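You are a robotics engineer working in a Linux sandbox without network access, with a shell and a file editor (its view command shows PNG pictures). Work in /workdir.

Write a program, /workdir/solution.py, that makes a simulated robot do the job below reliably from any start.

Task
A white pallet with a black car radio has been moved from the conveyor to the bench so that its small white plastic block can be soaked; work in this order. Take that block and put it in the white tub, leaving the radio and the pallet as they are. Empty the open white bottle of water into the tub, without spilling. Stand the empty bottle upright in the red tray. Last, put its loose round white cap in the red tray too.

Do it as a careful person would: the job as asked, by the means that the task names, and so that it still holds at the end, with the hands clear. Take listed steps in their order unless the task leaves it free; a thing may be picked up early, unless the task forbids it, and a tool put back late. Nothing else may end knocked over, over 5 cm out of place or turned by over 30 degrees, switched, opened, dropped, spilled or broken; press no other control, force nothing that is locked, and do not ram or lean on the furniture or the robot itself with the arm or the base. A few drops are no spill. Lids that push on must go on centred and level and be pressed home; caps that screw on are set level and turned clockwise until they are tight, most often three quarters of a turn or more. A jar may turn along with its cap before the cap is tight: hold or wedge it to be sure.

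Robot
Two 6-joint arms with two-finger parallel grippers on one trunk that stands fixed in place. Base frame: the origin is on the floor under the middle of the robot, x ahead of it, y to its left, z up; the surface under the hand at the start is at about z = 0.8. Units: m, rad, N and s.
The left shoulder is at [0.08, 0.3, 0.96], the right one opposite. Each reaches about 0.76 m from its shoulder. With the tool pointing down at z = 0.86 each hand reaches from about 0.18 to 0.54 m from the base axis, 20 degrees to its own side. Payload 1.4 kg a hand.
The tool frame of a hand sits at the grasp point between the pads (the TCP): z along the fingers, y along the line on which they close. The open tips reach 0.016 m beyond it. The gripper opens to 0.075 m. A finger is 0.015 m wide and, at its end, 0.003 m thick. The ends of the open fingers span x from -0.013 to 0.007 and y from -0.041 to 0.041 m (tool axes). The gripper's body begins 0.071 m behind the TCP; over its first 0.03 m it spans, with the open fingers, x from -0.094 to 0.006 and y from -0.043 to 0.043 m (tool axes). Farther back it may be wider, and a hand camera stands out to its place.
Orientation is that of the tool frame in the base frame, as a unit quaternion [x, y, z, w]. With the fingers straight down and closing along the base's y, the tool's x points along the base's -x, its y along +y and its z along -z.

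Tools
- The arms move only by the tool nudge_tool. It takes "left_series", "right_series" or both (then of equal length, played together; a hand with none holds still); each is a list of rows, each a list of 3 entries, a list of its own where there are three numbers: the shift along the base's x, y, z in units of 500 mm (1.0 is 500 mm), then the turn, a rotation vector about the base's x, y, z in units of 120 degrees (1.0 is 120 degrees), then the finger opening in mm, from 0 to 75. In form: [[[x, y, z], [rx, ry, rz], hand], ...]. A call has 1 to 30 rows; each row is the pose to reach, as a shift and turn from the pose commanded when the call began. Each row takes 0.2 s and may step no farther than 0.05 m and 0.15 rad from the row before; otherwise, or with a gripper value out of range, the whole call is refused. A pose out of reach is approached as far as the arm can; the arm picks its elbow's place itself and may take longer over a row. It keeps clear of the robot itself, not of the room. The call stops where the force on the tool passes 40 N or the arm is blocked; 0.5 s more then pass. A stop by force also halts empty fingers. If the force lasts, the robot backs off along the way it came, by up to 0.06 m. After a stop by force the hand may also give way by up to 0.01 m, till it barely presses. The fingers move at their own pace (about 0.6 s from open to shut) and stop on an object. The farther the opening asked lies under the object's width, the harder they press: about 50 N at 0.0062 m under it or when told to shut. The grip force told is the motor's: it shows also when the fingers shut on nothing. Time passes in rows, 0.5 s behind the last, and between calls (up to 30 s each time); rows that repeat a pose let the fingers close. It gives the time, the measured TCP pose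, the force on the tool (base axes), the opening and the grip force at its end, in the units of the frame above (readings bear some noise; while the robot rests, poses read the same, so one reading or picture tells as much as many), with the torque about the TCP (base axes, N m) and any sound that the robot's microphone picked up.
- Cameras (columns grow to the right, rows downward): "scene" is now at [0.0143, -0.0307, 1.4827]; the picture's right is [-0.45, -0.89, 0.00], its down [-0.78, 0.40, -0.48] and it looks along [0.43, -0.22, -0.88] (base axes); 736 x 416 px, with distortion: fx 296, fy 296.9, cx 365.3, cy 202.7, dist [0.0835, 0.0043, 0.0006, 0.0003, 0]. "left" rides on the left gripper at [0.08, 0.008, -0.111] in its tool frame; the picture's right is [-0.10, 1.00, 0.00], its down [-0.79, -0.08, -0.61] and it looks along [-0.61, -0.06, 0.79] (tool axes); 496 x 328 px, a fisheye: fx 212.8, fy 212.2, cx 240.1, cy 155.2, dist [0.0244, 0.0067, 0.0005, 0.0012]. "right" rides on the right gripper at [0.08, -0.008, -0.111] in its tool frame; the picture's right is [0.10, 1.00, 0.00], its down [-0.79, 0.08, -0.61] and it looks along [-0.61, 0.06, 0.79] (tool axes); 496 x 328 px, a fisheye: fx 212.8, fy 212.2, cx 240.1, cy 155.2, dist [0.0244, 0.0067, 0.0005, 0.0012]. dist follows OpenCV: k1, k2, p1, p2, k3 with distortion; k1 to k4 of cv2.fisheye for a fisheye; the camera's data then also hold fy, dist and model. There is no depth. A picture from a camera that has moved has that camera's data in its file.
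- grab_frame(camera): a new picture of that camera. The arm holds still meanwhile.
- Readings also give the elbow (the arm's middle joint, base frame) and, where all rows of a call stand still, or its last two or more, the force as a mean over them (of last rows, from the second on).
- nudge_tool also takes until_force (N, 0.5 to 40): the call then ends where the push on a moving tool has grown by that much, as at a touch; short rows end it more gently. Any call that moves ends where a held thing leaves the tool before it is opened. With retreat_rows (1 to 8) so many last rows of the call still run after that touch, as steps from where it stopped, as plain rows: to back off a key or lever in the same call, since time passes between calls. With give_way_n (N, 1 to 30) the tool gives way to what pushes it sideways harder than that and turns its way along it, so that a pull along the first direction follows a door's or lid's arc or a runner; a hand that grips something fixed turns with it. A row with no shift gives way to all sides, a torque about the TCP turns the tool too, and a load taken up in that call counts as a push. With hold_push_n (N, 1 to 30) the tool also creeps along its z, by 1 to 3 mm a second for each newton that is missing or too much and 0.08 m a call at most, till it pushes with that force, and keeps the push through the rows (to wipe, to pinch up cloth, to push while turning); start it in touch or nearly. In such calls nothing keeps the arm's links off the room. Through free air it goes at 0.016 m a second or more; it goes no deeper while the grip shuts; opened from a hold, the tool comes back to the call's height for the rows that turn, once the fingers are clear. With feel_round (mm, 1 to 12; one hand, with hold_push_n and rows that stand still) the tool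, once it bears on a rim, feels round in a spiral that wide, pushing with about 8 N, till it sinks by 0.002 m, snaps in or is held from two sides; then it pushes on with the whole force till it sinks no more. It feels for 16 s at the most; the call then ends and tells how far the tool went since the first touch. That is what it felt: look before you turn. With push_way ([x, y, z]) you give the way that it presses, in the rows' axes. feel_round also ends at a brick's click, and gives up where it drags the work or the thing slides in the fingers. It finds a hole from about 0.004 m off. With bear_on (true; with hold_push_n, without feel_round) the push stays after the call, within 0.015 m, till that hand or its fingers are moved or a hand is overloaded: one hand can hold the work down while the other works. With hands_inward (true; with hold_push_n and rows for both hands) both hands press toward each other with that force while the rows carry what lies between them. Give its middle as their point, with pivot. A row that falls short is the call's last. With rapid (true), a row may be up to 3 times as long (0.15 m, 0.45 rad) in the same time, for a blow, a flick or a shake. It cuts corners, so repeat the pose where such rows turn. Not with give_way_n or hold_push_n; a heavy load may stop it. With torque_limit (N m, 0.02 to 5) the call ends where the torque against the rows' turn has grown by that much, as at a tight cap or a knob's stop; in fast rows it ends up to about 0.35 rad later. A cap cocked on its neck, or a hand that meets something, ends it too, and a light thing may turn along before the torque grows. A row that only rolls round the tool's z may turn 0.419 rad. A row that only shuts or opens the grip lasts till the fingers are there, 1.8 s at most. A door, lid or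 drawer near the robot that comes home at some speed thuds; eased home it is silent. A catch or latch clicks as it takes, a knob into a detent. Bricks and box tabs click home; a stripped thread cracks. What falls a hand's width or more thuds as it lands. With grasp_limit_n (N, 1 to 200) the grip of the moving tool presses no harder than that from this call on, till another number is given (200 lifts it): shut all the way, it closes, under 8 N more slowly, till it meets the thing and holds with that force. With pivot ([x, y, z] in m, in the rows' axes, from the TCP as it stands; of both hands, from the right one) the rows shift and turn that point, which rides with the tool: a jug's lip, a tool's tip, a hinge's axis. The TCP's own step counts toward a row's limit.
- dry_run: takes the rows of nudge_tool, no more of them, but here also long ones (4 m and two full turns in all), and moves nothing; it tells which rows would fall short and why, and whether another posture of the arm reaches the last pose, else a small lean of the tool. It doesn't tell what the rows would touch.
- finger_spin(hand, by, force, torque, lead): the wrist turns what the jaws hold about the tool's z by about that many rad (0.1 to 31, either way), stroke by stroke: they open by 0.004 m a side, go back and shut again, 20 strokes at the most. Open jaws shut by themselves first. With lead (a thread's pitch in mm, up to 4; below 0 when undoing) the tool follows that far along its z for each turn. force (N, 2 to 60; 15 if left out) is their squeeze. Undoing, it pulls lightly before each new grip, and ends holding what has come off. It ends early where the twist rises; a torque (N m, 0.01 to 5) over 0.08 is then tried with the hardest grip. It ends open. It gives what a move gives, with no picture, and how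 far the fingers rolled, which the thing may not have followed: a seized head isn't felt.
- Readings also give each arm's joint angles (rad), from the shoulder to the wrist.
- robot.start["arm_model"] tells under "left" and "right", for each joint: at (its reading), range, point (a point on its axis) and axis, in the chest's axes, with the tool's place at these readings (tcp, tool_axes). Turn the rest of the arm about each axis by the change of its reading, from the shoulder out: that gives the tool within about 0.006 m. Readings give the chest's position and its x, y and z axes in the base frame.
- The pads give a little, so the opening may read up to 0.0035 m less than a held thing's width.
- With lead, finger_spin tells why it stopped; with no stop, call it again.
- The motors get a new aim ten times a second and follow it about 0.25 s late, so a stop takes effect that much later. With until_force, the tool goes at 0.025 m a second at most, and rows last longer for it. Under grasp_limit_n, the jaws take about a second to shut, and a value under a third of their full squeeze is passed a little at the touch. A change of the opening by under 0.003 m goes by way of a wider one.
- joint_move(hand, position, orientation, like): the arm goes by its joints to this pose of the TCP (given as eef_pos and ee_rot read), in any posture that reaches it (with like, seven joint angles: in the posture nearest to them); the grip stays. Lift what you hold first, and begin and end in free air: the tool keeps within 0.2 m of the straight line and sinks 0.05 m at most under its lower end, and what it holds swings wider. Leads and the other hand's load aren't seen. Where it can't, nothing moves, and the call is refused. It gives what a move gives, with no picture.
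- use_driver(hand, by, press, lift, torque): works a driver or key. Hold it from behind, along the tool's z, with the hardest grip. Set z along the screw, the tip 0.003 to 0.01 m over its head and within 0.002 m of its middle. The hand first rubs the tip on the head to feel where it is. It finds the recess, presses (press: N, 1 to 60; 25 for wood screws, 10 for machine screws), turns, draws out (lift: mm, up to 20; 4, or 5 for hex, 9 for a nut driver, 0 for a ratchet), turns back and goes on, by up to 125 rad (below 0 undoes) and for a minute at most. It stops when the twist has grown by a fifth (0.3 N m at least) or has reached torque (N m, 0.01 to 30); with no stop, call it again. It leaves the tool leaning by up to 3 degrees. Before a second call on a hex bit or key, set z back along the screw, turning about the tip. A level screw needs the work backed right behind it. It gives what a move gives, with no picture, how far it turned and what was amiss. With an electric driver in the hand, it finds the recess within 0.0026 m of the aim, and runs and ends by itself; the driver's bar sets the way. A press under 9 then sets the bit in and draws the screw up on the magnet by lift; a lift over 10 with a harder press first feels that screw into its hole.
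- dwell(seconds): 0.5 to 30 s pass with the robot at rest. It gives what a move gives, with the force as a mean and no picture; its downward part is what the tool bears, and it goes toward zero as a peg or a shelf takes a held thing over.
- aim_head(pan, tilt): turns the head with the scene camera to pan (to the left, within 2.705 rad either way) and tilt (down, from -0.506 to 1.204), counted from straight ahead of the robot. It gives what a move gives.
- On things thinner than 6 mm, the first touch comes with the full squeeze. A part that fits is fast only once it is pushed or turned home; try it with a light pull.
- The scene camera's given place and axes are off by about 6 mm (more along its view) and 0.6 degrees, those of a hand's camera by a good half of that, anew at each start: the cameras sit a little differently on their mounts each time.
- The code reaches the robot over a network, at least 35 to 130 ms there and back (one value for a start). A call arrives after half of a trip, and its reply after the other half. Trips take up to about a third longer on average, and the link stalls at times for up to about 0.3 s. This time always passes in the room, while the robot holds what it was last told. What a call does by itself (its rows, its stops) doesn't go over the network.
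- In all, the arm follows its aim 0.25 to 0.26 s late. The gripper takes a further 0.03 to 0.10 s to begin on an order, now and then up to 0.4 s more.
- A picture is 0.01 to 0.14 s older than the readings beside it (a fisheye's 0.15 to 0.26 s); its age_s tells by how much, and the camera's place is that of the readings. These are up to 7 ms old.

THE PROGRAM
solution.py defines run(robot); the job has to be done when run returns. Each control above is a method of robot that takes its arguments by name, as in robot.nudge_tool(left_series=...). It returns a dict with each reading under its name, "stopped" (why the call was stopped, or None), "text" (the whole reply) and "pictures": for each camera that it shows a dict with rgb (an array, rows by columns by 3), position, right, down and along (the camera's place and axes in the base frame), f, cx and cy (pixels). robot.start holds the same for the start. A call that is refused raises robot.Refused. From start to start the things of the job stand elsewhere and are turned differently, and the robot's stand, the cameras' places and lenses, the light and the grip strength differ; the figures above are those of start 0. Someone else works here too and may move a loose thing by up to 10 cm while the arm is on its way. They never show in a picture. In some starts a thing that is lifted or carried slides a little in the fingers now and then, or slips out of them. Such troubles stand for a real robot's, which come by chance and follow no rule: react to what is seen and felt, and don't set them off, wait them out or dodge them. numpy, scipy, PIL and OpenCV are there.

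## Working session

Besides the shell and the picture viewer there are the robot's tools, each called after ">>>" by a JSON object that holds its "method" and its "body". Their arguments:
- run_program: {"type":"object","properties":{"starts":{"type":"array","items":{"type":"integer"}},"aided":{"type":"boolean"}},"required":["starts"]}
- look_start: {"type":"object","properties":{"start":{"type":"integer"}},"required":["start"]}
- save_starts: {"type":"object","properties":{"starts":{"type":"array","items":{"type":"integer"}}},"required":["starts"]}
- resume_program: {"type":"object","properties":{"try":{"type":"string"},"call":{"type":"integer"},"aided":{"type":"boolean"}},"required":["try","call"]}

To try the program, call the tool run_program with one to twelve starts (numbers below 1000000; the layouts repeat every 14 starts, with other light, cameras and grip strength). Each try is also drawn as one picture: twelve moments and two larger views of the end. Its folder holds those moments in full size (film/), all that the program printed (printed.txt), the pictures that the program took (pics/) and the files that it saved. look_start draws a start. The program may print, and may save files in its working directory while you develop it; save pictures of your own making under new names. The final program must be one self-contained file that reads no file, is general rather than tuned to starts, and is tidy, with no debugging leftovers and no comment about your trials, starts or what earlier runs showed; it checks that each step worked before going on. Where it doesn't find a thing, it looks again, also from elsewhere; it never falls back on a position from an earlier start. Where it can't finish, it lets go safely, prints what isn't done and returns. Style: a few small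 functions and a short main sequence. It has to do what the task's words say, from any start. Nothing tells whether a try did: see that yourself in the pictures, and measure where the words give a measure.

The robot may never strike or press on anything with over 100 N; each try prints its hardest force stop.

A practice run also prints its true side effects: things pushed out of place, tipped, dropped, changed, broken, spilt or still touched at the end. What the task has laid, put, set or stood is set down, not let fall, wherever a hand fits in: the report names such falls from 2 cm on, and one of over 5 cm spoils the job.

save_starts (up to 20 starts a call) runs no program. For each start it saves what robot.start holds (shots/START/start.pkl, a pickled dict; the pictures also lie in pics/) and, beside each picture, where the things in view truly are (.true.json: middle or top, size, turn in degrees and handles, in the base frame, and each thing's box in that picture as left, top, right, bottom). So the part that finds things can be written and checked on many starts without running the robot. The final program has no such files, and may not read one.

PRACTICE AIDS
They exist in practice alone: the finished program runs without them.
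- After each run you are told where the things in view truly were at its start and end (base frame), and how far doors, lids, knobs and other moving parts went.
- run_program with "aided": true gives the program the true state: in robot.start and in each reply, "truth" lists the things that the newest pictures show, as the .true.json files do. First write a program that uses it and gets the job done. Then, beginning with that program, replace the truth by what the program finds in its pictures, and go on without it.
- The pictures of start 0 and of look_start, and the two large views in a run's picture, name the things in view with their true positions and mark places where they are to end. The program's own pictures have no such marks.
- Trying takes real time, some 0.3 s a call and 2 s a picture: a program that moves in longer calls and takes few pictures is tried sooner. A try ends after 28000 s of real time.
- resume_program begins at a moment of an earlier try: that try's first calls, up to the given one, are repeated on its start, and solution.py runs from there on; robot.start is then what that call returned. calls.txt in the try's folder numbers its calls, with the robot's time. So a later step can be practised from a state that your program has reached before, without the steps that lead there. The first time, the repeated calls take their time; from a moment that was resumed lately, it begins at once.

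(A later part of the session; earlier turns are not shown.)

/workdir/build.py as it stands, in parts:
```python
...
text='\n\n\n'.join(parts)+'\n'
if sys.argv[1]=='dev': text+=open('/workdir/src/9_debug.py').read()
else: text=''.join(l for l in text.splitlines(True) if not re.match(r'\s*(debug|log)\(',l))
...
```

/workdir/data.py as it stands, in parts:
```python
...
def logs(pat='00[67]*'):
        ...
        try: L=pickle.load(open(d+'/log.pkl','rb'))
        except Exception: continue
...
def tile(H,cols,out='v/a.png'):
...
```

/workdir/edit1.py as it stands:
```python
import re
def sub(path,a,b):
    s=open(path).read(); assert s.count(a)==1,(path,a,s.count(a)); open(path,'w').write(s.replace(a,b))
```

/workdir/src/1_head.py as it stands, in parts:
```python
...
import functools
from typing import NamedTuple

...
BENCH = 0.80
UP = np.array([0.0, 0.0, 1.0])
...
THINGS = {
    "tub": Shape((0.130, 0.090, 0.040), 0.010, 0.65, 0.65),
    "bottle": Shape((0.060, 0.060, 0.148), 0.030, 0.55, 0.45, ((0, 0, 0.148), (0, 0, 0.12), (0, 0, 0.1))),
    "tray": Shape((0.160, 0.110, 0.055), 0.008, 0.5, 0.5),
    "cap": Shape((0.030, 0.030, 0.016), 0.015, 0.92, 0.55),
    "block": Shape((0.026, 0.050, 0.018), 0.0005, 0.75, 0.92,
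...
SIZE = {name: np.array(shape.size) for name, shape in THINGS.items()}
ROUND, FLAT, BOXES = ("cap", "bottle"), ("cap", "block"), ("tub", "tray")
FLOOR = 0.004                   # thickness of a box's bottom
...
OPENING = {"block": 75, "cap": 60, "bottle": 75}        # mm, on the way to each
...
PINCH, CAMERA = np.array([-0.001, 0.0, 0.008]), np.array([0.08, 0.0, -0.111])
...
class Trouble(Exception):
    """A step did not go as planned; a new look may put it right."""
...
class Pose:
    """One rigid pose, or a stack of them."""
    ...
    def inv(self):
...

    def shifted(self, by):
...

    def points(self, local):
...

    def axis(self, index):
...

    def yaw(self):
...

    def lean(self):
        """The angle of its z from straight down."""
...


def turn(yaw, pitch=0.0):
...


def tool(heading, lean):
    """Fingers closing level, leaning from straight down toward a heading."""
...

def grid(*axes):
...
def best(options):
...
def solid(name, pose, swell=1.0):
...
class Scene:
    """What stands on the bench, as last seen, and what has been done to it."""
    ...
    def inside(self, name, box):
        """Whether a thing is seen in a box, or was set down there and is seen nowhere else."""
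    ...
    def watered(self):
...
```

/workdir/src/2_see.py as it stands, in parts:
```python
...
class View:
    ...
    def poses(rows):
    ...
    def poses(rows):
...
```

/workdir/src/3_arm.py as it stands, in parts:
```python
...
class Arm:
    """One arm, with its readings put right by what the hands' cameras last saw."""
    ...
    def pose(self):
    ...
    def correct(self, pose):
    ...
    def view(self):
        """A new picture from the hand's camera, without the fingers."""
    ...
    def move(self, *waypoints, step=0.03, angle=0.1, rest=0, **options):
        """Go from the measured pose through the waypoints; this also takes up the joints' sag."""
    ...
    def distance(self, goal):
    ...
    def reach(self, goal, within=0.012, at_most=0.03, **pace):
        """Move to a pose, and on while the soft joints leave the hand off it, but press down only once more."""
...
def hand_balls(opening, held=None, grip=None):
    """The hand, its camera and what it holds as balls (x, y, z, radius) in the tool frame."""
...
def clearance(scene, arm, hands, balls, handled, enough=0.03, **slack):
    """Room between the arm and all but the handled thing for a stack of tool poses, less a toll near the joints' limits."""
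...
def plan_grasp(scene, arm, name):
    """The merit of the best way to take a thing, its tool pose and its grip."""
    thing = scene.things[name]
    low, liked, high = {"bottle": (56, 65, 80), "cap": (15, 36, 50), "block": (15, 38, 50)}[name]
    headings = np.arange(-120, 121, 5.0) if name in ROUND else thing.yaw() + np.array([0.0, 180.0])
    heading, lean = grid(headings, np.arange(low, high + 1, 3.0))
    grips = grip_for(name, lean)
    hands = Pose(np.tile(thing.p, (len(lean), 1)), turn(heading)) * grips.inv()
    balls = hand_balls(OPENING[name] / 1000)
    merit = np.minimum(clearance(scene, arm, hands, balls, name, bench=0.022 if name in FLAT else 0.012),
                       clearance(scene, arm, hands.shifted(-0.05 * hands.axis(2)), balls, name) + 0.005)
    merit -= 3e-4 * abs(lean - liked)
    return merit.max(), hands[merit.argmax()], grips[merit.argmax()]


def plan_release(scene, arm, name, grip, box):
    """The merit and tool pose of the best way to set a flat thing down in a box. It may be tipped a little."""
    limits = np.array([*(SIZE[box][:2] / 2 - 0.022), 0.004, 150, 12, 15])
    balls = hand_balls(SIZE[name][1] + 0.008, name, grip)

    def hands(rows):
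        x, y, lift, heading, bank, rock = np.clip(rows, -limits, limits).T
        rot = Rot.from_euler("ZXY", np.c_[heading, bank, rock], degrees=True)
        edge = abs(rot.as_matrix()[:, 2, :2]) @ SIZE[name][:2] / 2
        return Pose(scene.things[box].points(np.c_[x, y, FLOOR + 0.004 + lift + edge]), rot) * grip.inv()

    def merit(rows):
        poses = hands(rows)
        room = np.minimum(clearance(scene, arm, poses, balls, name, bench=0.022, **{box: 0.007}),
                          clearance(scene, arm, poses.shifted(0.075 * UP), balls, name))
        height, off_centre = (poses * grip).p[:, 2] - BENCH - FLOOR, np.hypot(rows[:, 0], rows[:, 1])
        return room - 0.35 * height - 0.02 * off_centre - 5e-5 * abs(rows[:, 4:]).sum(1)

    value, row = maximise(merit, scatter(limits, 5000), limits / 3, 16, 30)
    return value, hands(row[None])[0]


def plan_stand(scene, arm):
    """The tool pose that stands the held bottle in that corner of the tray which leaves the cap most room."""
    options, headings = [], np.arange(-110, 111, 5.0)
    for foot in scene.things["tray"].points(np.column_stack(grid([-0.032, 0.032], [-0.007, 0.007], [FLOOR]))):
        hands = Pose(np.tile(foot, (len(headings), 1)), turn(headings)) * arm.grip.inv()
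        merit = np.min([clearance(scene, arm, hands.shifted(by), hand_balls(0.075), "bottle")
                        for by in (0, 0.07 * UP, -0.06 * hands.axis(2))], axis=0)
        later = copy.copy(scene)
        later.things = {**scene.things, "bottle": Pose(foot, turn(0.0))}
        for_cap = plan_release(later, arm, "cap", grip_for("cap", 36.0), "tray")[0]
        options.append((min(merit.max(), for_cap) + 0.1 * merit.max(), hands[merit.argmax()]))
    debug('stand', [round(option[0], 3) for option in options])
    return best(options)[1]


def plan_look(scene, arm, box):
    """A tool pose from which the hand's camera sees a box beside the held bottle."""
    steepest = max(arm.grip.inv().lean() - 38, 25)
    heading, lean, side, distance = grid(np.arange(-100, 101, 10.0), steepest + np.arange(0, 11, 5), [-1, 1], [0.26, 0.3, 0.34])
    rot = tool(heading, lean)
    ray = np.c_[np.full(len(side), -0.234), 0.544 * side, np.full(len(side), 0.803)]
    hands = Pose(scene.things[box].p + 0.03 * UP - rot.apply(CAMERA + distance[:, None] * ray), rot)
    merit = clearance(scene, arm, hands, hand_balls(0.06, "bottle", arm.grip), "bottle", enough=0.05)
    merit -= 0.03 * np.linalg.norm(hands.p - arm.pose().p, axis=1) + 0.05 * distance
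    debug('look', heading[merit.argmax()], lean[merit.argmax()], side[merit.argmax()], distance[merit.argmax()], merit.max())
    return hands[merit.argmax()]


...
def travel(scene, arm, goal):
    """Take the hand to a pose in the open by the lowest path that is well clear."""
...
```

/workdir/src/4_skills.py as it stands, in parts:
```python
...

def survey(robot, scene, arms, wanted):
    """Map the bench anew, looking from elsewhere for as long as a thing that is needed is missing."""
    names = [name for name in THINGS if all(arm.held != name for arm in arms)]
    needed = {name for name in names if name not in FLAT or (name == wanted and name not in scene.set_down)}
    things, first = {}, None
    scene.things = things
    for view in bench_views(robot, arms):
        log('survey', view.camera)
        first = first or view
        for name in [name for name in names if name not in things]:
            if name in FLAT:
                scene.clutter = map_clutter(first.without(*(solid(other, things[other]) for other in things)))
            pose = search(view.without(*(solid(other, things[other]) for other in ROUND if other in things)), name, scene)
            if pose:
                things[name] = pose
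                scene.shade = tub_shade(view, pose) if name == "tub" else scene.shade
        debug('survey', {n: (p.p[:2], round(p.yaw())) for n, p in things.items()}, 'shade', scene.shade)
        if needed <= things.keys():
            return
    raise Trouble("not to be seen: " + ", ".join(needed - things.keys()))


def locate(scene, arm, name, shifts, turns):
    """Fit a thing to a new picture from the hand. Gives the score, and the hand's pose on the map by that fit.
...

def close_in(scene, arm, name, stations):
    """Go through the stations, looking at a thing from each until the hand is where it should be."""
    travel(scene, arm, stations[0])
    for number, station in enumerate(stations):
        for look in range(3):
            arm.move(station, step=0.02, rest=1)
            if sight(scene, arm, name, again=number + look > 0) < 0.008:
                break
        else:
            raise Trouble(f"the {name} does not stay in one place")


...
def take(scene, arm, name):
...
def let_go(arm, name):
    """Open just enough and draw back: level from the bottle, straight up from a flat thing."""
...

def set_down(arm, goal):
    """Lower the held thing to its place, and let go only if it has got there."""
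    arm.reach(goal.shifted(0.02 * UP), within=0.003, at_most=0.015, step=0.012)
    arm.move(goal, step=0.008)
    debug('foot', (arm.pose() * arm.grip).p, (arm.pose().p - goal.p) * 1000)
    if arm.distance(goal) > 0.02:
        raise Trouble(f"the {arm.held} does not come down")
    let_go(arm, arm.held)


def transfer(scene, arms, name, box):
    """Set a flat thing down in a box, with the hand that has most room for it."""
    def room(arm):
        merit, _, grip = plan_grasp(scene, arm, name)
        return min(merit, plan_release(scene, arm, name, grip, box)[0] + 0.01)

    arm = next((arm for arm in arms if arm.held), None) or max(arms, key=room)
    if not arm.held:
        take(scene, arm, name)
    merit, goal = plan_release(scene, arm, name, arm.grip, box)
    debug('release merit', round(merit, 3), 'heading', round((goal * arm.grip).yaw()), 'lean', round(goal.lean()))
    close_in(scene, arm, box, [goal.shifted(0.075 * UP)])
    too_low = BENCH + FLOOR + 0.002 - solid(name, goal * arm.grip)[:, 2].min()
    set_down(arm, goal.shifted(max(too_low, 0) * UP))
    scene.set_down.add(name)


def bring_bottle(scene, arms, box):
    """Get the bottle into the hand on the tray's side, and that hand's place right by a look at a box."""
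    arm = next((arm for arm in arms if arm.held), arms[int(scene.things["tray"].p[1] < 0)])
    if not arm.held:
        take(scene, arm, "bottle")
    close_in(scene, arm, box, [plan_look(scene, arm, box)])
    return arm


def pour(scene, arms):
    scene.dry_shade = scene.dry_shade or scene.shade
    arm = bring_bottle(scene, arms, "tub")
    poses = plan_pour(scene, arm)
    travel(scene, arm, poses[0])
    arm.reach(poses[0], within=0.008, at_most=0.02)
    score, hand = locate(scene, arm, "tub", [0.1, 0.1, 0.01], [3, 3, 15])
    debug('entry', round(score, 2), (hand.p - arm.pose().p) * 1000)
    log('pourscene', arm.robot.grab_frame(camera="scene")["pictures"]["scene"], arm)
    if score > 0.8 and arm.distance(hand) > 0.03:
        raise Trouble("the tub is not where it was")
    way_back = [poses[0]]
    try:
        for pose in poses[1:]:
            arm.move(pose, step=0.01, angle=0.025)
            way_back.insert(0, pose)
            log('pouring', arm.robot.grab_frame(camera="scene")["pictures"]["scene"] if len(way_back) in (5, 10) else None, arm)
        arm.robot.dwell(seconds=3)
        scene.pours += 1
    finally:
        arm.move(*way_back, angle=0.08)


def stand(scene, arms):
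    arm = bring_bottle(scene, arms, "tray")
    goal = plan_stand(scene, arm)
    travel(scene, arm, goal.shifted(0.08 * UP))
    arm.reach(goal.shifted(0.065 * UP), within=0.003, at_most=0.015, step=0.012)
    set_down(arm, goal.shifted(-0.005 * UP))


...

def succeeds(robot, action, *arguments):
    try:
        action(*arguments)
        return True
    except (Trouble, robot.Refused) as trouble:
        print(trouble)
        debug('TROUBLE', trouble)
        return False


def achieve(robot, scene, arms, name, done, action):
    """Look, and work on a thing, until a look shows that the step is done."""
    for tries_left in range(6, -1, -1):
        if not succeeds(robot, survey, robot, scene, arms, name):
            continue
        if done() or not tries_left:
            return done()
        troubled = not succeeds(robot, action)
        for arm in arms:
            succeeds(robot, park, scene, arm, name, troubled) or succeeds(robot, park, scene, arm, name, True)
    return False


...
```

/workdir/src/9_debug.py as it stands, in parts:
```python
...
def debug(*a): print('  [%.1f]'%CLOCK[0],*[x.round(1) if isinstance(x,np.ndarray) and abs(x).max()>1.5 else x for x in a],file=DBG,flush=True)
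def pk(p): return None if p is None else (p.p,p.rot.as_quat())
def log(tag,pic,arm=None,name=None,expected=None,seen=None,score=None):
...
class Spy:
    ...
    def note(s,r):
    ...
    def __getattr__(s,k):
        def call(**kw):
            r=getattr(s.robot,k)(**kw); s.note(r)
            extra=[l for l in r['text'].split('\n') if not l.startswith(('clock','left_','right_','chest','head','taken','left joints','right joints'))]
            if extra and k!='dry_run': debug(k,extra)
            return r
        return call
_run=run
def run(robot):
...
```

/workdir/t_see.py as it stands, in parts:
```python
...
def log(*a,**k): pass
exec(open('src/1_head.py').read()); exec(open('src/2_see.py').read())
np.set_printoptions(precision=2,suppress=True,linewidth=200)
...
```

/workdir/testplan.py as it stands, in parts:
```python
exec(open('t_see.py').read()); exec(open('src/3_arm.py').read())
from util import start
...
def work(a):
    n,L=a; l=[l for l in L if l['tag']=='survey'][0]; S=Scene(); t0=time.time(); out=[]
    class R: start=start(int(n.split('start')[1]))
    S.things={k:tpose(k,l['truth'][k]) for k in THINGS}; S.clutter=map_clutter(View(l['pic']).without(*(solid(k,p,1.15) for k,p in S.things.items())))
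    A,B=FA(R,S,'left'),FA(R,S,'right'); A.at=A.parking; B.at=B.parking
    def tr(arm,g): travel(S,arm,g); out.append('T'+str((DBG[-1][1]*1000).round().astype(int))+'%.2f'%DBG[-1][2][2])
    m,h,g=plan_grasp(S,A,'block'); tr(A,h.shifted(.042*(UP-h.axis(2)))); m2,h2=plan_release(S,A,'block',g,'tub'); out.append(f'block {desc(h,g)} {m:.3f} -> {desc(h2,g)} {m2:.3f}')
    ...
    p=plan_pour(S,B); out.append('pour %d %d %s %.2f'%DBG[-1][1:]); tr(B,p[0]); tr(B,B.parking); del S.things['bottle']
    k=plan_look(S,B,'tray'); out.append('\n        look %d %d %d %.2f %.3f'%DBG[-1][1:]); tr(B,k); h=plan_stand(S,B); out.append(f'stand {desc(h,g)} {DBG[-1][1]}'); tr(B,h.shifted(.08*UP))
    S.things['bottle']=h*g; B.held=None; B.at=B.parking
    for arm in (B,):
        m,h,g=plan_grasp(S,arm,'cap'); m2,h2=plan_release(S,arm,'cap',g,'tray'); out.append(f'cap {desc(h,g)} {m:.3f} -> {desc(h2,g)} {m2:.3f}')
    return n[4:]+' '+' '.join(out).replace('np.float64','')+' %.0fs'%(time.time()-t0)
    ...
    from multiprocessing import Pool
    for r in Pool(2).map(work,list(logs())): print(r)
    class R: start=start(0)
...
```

View /workdir/v/a.png

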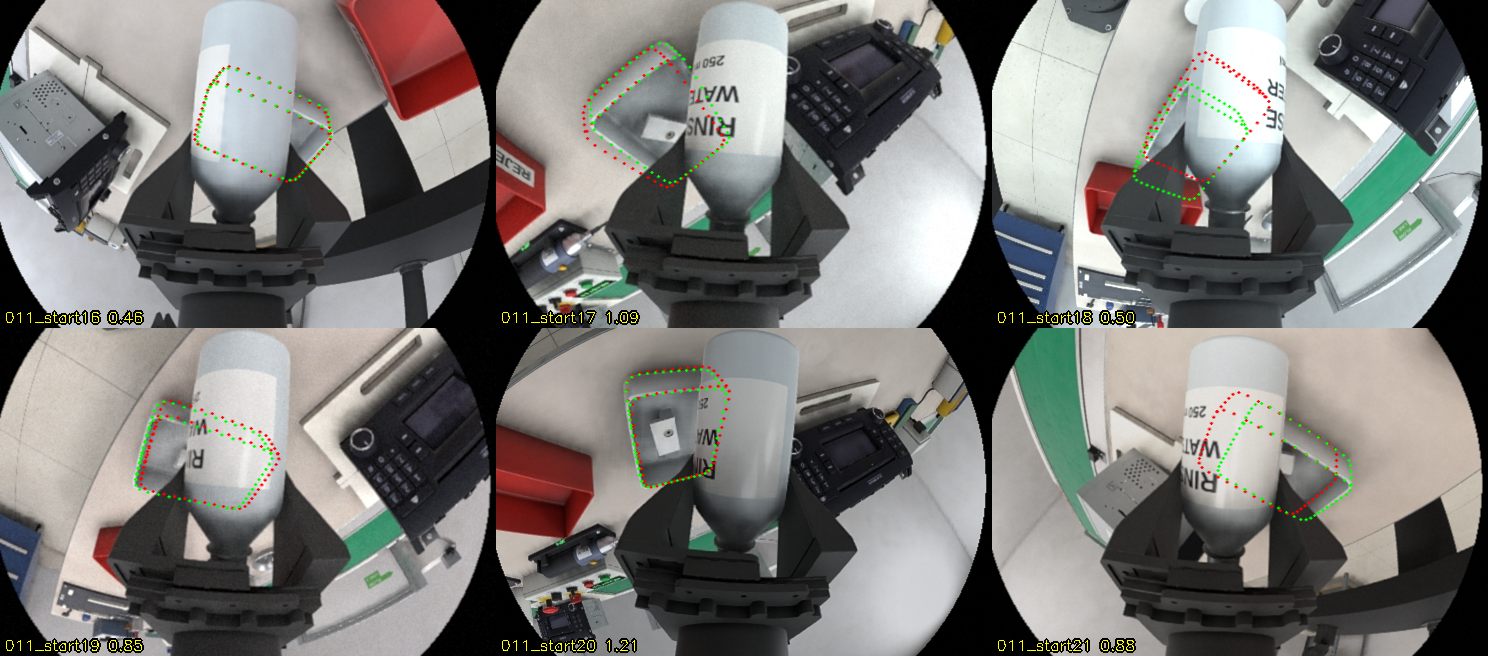

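```bash
cd /workdir && cp -r src src_011 && cat > e.py <<'E'
exec(open('edit1.py').read())
A,K='src/3_arm.py','src/4_skills.py'
sub(A,'''    balls = hand_balls(OPENING[name] / 1000)
''','''    balls = hand_balls(OPENING[name] / 1000)
    if name in FLAT:
        line_of_sight = np.linspace(CAMERA, PINCH + [0.008, 0, 0.01], 12)[:-2]
        balls = np.vstack([balls, np.c_[line_of_sight, np.full(10, 0.008)]])
''')
sub(A,'''    limits = np.array([*(SIZE[box][:2] / 2 - 0.022), 0.004, 150, 12, 15])''','''    limits = np.array([*(SIZE[box][:2] / 2 - 0.022), 0.005, 150, 12, 15])''')
sub(A,'''FLOOR + 0.004 + lift + edge''','''FLOOR + 0.005 + lift + edge''')
s=open(A).read(); a=s.index('def plan_stand'); b=s.index('def plan_look')
s=s[:a]+'''def room_to_move(scene, arm, name, box):
    merit, _, grip = plan_grasp(scene, arm, name)
    return min(merit, plan_release(scene, arm, name, grip, box)[0] + 0.01)


def plan_stand(scene, arms, arm):
    """The tool pose that stands the held bottle in that corner of the tray which leaves most room to bring the cap."""
    options, headings = [], np.arange(-110, 111, 5.0)
    for foot in scene.things["tray"].points(np.column_stack(grid([-0.035, 0.035], [-0.008, 0.008], [FLOOR]))):
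        hands = Pose(np.tile(foot, (len(headings), 1)), turn(headings)) * arm.grip.inv()
        merit = np.min([clearance(scene, arm, hands.shifted(by), hand_balls(0.075), "bottle")
                        for by in (0, 0.07 * UP, -0.06 * hands.axis(2))], axis=0)
        later = copy.copy(scene)
        later.things = {**scene.things, "bottle": Pose(foot, turn(0.0))}
        for_cap = max(room_to_move(later, either, "cap", "tray") for either in arms)
        options.append((min(merit.max() + 0.01, for_cap) + 0.1 * merit.max(), hands[merit.argmax()]))
    debug('stand', [round(float(option[0]), 3) for option in options])
    return best(options)[1]


'''+s[b:]; open(A,'w').write(s)
sub(K,'''def survey(robot, scene, arms, wanted):
    """Map the bench anew, looking from elsewhere for as long as a thing that is needed is missing."""
    names = [name for name in THINGS if all(arm.held != name for arm in arms)]
    needed = {name for name in names if name not in FLAT or (name == wanted and name not in scene.set_down)}
''','''def survey(robot, scene, arms):
    """Map the bench anew, looking from elsewhere for as long as a thing is missing that should be in view."""
    debug('STATE', keep(scene, arms))
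    names = [name for name in THINGS if all(arm.held != name for arm in arms)]
    needed = set(names) - scene.set_down
''')
s=open(K).read(); a=s.index('def set_down'); b=s.index('def bring_bottle')
s=s[:a]+'''def set_down(arm, goal):
    """Lower the held thing in stages and let go. A hand that is held up first takes its push off again."""
    strain = np.zeros(3)
    for stage in (goal.shifted(above * UP) for above in (0.045, 0.02, 0.0)):
        arm.move(stage, step=0.01)
        strain += stage.p - arm.pose().p
        debug('stage', (arm.pose().p - stage.p) * 1000)
        log('stage', arm.view() if arm.held == 'bottle' else None, arm, 'tray', arm.scene.things['tray'])
        if arm.distance(stage) > 0.025:
            break
    short = arm.distance(goal)
    debug('foot', (arm.pose() * arm.grip).p, (arm.pose().p - goal.p) * 1000)
    if short > 0.008:
        arm.move(arm.pose().shifted(-strain), step=0.01)
    if short > (0.03 if arm.held in FLAT else 0.02):
        raise Trouble(f"the {arm.held} does not come down")
    let_go(arm, arm.held)


def transfer(scene, arms, name, box):
    """Set a flat thing down in a box, with the hand that has most room for it."""
    arm = next((arm for arm in arms if arm.held), None) or max(arms, key=lambda arm: room_to_move(scene, arm, name, box))
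    if not arm.held:
        take(scene, arm, name)
    merit, goal = plan_release(scene, arm, name, arm.grip, box)
    debug('release merit', round(merit, 3), 'heading', round((goal * arm.grip).yaw()), 'lean', round(goal.lean()))
    close_in(scene, arm, box, [goal.shifted(0.075 * UP)])
    too_low = BENCH + FLOOR + 0.002 - solid(name, goal * arm.grip)[:, 2].min()
    set_down(arm, goal.shifted(max(too_low, 0) * UP))
    scene.set_down.add(name)


'''+s[b:]; open(K,'w').write(s)
sub(K,'''    score, hand = locate(scene, arm, "tub", [0.1, 0.1, 0.01], [3, 3, 15])
    debug('entry', round(score, 2), (hand.p - arm.pose().p) * 1000)
    log('pourscene', arm.robot.grab_frame(camera="scene")["pictures"]["scene"], arm)
    if score > 0.8 and arm.distance(hand) > 0.03:
        raise Trouble("the tub is not where it was")
''','''    glance(scene, arm, "tub")
    arm.reach(poses[0], within=0.008, at_most=0.02)
''')
sub(K,'''    travel(scene, arm, poses[0])
    arm.reach(poses[0], within=0.008, at_most=0.02)
''','''    travel(scene, arm, poses[0])
''')
sub(K,'''def close_in(''','''def glance(scene, arm, box):
    """A last check on a box that the held bottle may hide; it counts only if enough of the box shows."""
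    score, hand = locate(scene, arm, box, [0.1, 0.1, 0.01], [3, 3, 7])
    debug('entry', round(score, 2), (hand.p - arm.pose().p) * 1000)
    if score > 0.8:
        if arm.distance(hand) > 0.045:
            raise Trouble(f"the {box} is not where it was")
        arm.correct(hand)


def close_in(''')
sub(K,'''    goal = plan_stand(scene, arm)
    travel(scene, arm, goal.shifted(0.08 * UP))
    arm.reach(goal.shifted(0.065 * UP), within=0.003, at_most=0.015, step=0.012)
    set_down(arm, goal.shifted(-0.005 * UP))
''','''    goal = plan_stand(scene, arms, arm)
    travel(scene, arm, goal.shifted(0.085 * UP - 0.07 * goal.axis(2) * [1, 1, 0]))
    log('back', arm.view(), arm, 'tray', scene.things['tray'])
    arm.reach(goal.shifted(0.075 * UP), step=0.012)
    log('hover', arm.view(), arm, 'tray', scene.things['tray'])
    set_down(arm, goal)
''')
s=open(K).read(); a=s.index('def achieve')
s=s[:a]+'''def work_through(robot, scene, arms, steps):
    """Work on the first of the steps and look at the bench, over and over; a step seen to be done is struck off."""
    for tries_left in range(12, -1, -1):
        if not succeeds(robot, survey, robot, scene, arms):
            continue
        while steps and steps[0].done():
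            steps.pop(0)
        if not steps or not tries_left:
            return
        troubled = not succeeds(robot, steps[0].action)
        for arm in arms:
            for wary in (troubled, True):
                if succeeds(robot, park, scene, arm, steps[0].thing, wary):
                    break


def run(robot):
    scene = Scene()
    arms = [Arm(robot, scene, side) for side in ("left", "right")]
    debug('RESUME', restore(scene, arms))
    steps = [
        Step("put the block in the tub", "block", lambda: transfer(scene, arms, "block", "tub"),
             lambda: scene.inside("block", "tub")),
        Step("empty the bottle into the tub", "bottle", lambda: pour(scene, arms),
             lambda: scene.watered() or scene.pours == 2),
        Step("stand the bottle in the tray", "bottle", lambda: stand(scene, arms),
             lambda: scene.inside("bottle", "tray")),
        Step("put the cap in the tray", "cap", lambda: transfer(scene, arms, "cap", "tray"),
             lambda: scene.inside("cap", "tray")),
    ]
    for arm in arms:
        if arm.distance(arm.parking) > 0.07:
            succeeds(robot, arm.move, Pose(arm.pose().p + 0.1 * UP, tool(0.0, 15.0)), arm.parking)
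    work_through(robot, scene, arms, steps)
    for arm in arms:
        succeeds(robot, put_back, scene, arm)
    if steps:
        print("Not done:", "; ".join(step.words for step in steps))
    else:
        print("Done." if scene.watered() else "Done, but the tub does not look wet.")
'''; 
s=s.replace('''def succeeds(''','''class Step(NamedTuple):
    words: str
    thing: str
    action: Callable
    done: Callable


def succeeds(''')
open(K,'w').write(s)
sub('src/1_head.py','from typing import NamedTuple','from typing import Callable, NamedTuple')
D='src/9_debug.py'
sub(D,'''            r=getattr(s.robot,k)(**kw); s.note(r)''','''            r=getattr(s.robot,k)(**kw); s.note(r); CALLS[0]+=1''')
sub(D,'''_run=run''','''CALLS=[0]; STATES={}; RESUME=None
def keep(scene,arms):
    enc=lambda v:('pose',pk(v)) if isinstance(v,Pose) else ('raw',v)
    STATES[CALLS[0]]=pickle.dumps([{k:v for k,v in vars(scene).items() if k not in('things','clutter')}]+[{k:enc(v) for k,v in vars(a).items() if k not in('robot','scene','reply')} for a in arms])
    pickle.dump(STATES,open('states.pkl','wb')); return CALLS[0]
def restore(scene,arms):
    if RESUME:
        s,*rest=pickle.loads(RESUME); vars(scene).update(s)
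        for a,d in zip(arms,rest): vars(a).update({k:Pose(v[0],Rot.from_quat(v[1])) if t=='pose' else v for k,(t,v) in d.items()})
_run=run''')
E
python3 e.py && cat >> build.py <<'E'
E
cat > resume.py <<'E'
import sys,pickle,subprocess
S=pickle.load(open(f'/workdir/runs/{sys.argv[1]}/states.pkl','rb')); print(list(S))
if len(sys.argv)>2:
    extra=open(sys.argv[3]).read() if len(sys.argv)>3 else ''
    open('/workdir/_extra.py','w').write(f'\nRESUME={S[int(sys.argv[2])]!r}\nCALLS[0]={sys.argv[2]}\n'+extra)
    subprocess.run(['python3','build.py','dev','_extra.py'])
E
python3 build.py dev && python3 - <<'E'
s=open('/workdir/testplan.py').read()
s=s.replace("h=plan_stand(S,B)","h=plan_stand(S,[A,B],B)").replace("for arm in (B,):","for arm in (A,B):").replace("out.append(f'cap {desc","out.append(f'cap{arm.side[0]} {desc").replace("list(logs())","list(logs('00[67]*'))")
open('/workdir/testplan.py','w').write(s)
E
OMP_NUM_THREADS=1 python3 testplan.py | grep "stand\|^start" | sed 's/T\[[^]]*\][0-9.]* //g; s/look.*stand/stand/; s/bottle.*//' | paste - - | cut -c1-260
```

```text
951 lines
start0 block h0 l45 0.008 -> h-48 l48 0.006 	        stand h80 l65 [0.021, 0.02, 0.017, 0.014] capl h-100 l36 0.026 -> h-32 l46 0.008 capr h-20 l36 0.026 -> h-32 l45 0.008 3s
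start1 block h0 l45 0.010 -> h35 l39 0.010 	        stand h55 l65 [0.014, 0.017, 0.019, 0.015] capl h-100 l36 0.026 -> h-11 l46 0.007 capr h-15 l36 0.026 -> h-12 l47 0.006 3s
start2 block h0 l45 0.000 -> h-70 l30 0.024 	        stand h25 l62 [0.013, 0.013, 0.019, 0.019] capl h-90 l36 0.026 -> h-90 l44 0.007 capr h-15 l48 0.011 -> h-2 l37 0.004 3s
start3 block h3 l45 0.016 -> h-58 l49 0.013 	        stand h-35 l56 [0.017, 0.019, 0.015, 0.018] capl h-90 l36 0.026 -> h-28 l52 -0.007 capr h-20 l36 0.026 -> h81 l46 0.006 3s
start4 block h0 l45 0.008 -> h-6 l35 0.023 	        stand h40 l56 [0.02, 0.02, 0.016, 0.016] capl h-85 l36 0.026 -> h-43 l48 -0.001 capr h-25 l36 0.026 -> h8 l46 0.007 3s
start5 block h0 l45 0.019 -> h-73 l36 0.023 	        stand h-10 l56 [0.021, 0.021, 0.017, 0.015] capl h-100 l36 0.026 -> h-34 l52 -0.034 capr h-45 l36 0.024 -> h-45 l47 0.009 3s
start6 block h0 l45 0.012 -> h-97 l34 0.023 	        stand h75 l65 [0.014, 0.016, 0.014, 0.016] capl h-90 l36 0.026 -> h-43 l41 0.003 capr h65 l24 0.006 -> h18 l14 0.005 4s
start7 block h0 l45 0.008 -> h-69 l38 0.018 	        stand h55 l65 [0.015, 0.017, 0.021, 0.021] capl h-90 l36 0.026 -> h-77 l52 -0.042 capr h-20 l36 0.026 -> h-64 l45 0.009 3s
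start8 block h0 l45 0.015 -> h-69 l37 0.017 	        stand h-25 l65 [0.021, 0.021, 0.014, 0.014] capl h-90 l36 0.026 -> h-61 l51 -0.001 capr h45 l36 0.026 -> h16 l46 0.008 3s
start9 block h0 l45 0.012 -> h-22 l45 0.019 	        stand h-65 l65 [0.021, 0.021, 0.014, 0.017] capl h-100 l36 0.026 -> h-72 l52 -0.015 capr h-20 l36 0.026 -> h52 l45 0.009 3s
start10 block h0 l45 0.016 -> h-84 l30 0.024 	        stand h55 l65 [0.013, 0.016, 0.012, 0.013] capl h-85 l36 0.026 -> h3 l51 0.003 capr h0 l36 0.001 -> h13 l46 0.008 3s
start11 block h0 l45 -0.007 -> h-61 l44 0.014 	        stand h50 l65 [0.02, 0.02, 0.017, 0.015] capl h-85 l36 0.026 -> h-59 l51 -0.002 capr h5 l36 0.026 -> h-65 l45 0.008 3s
start12 block h0 l45 0.004 -> h-76 l34 0.020 	        stand h-50 l65 [0.016, 0.014, 0.02, 0.021] capl h-95 l36 0.026 -> h-50 l48 -0.003 capr h-10 l36 0.026 -> h76 l46 0.008 3s
```

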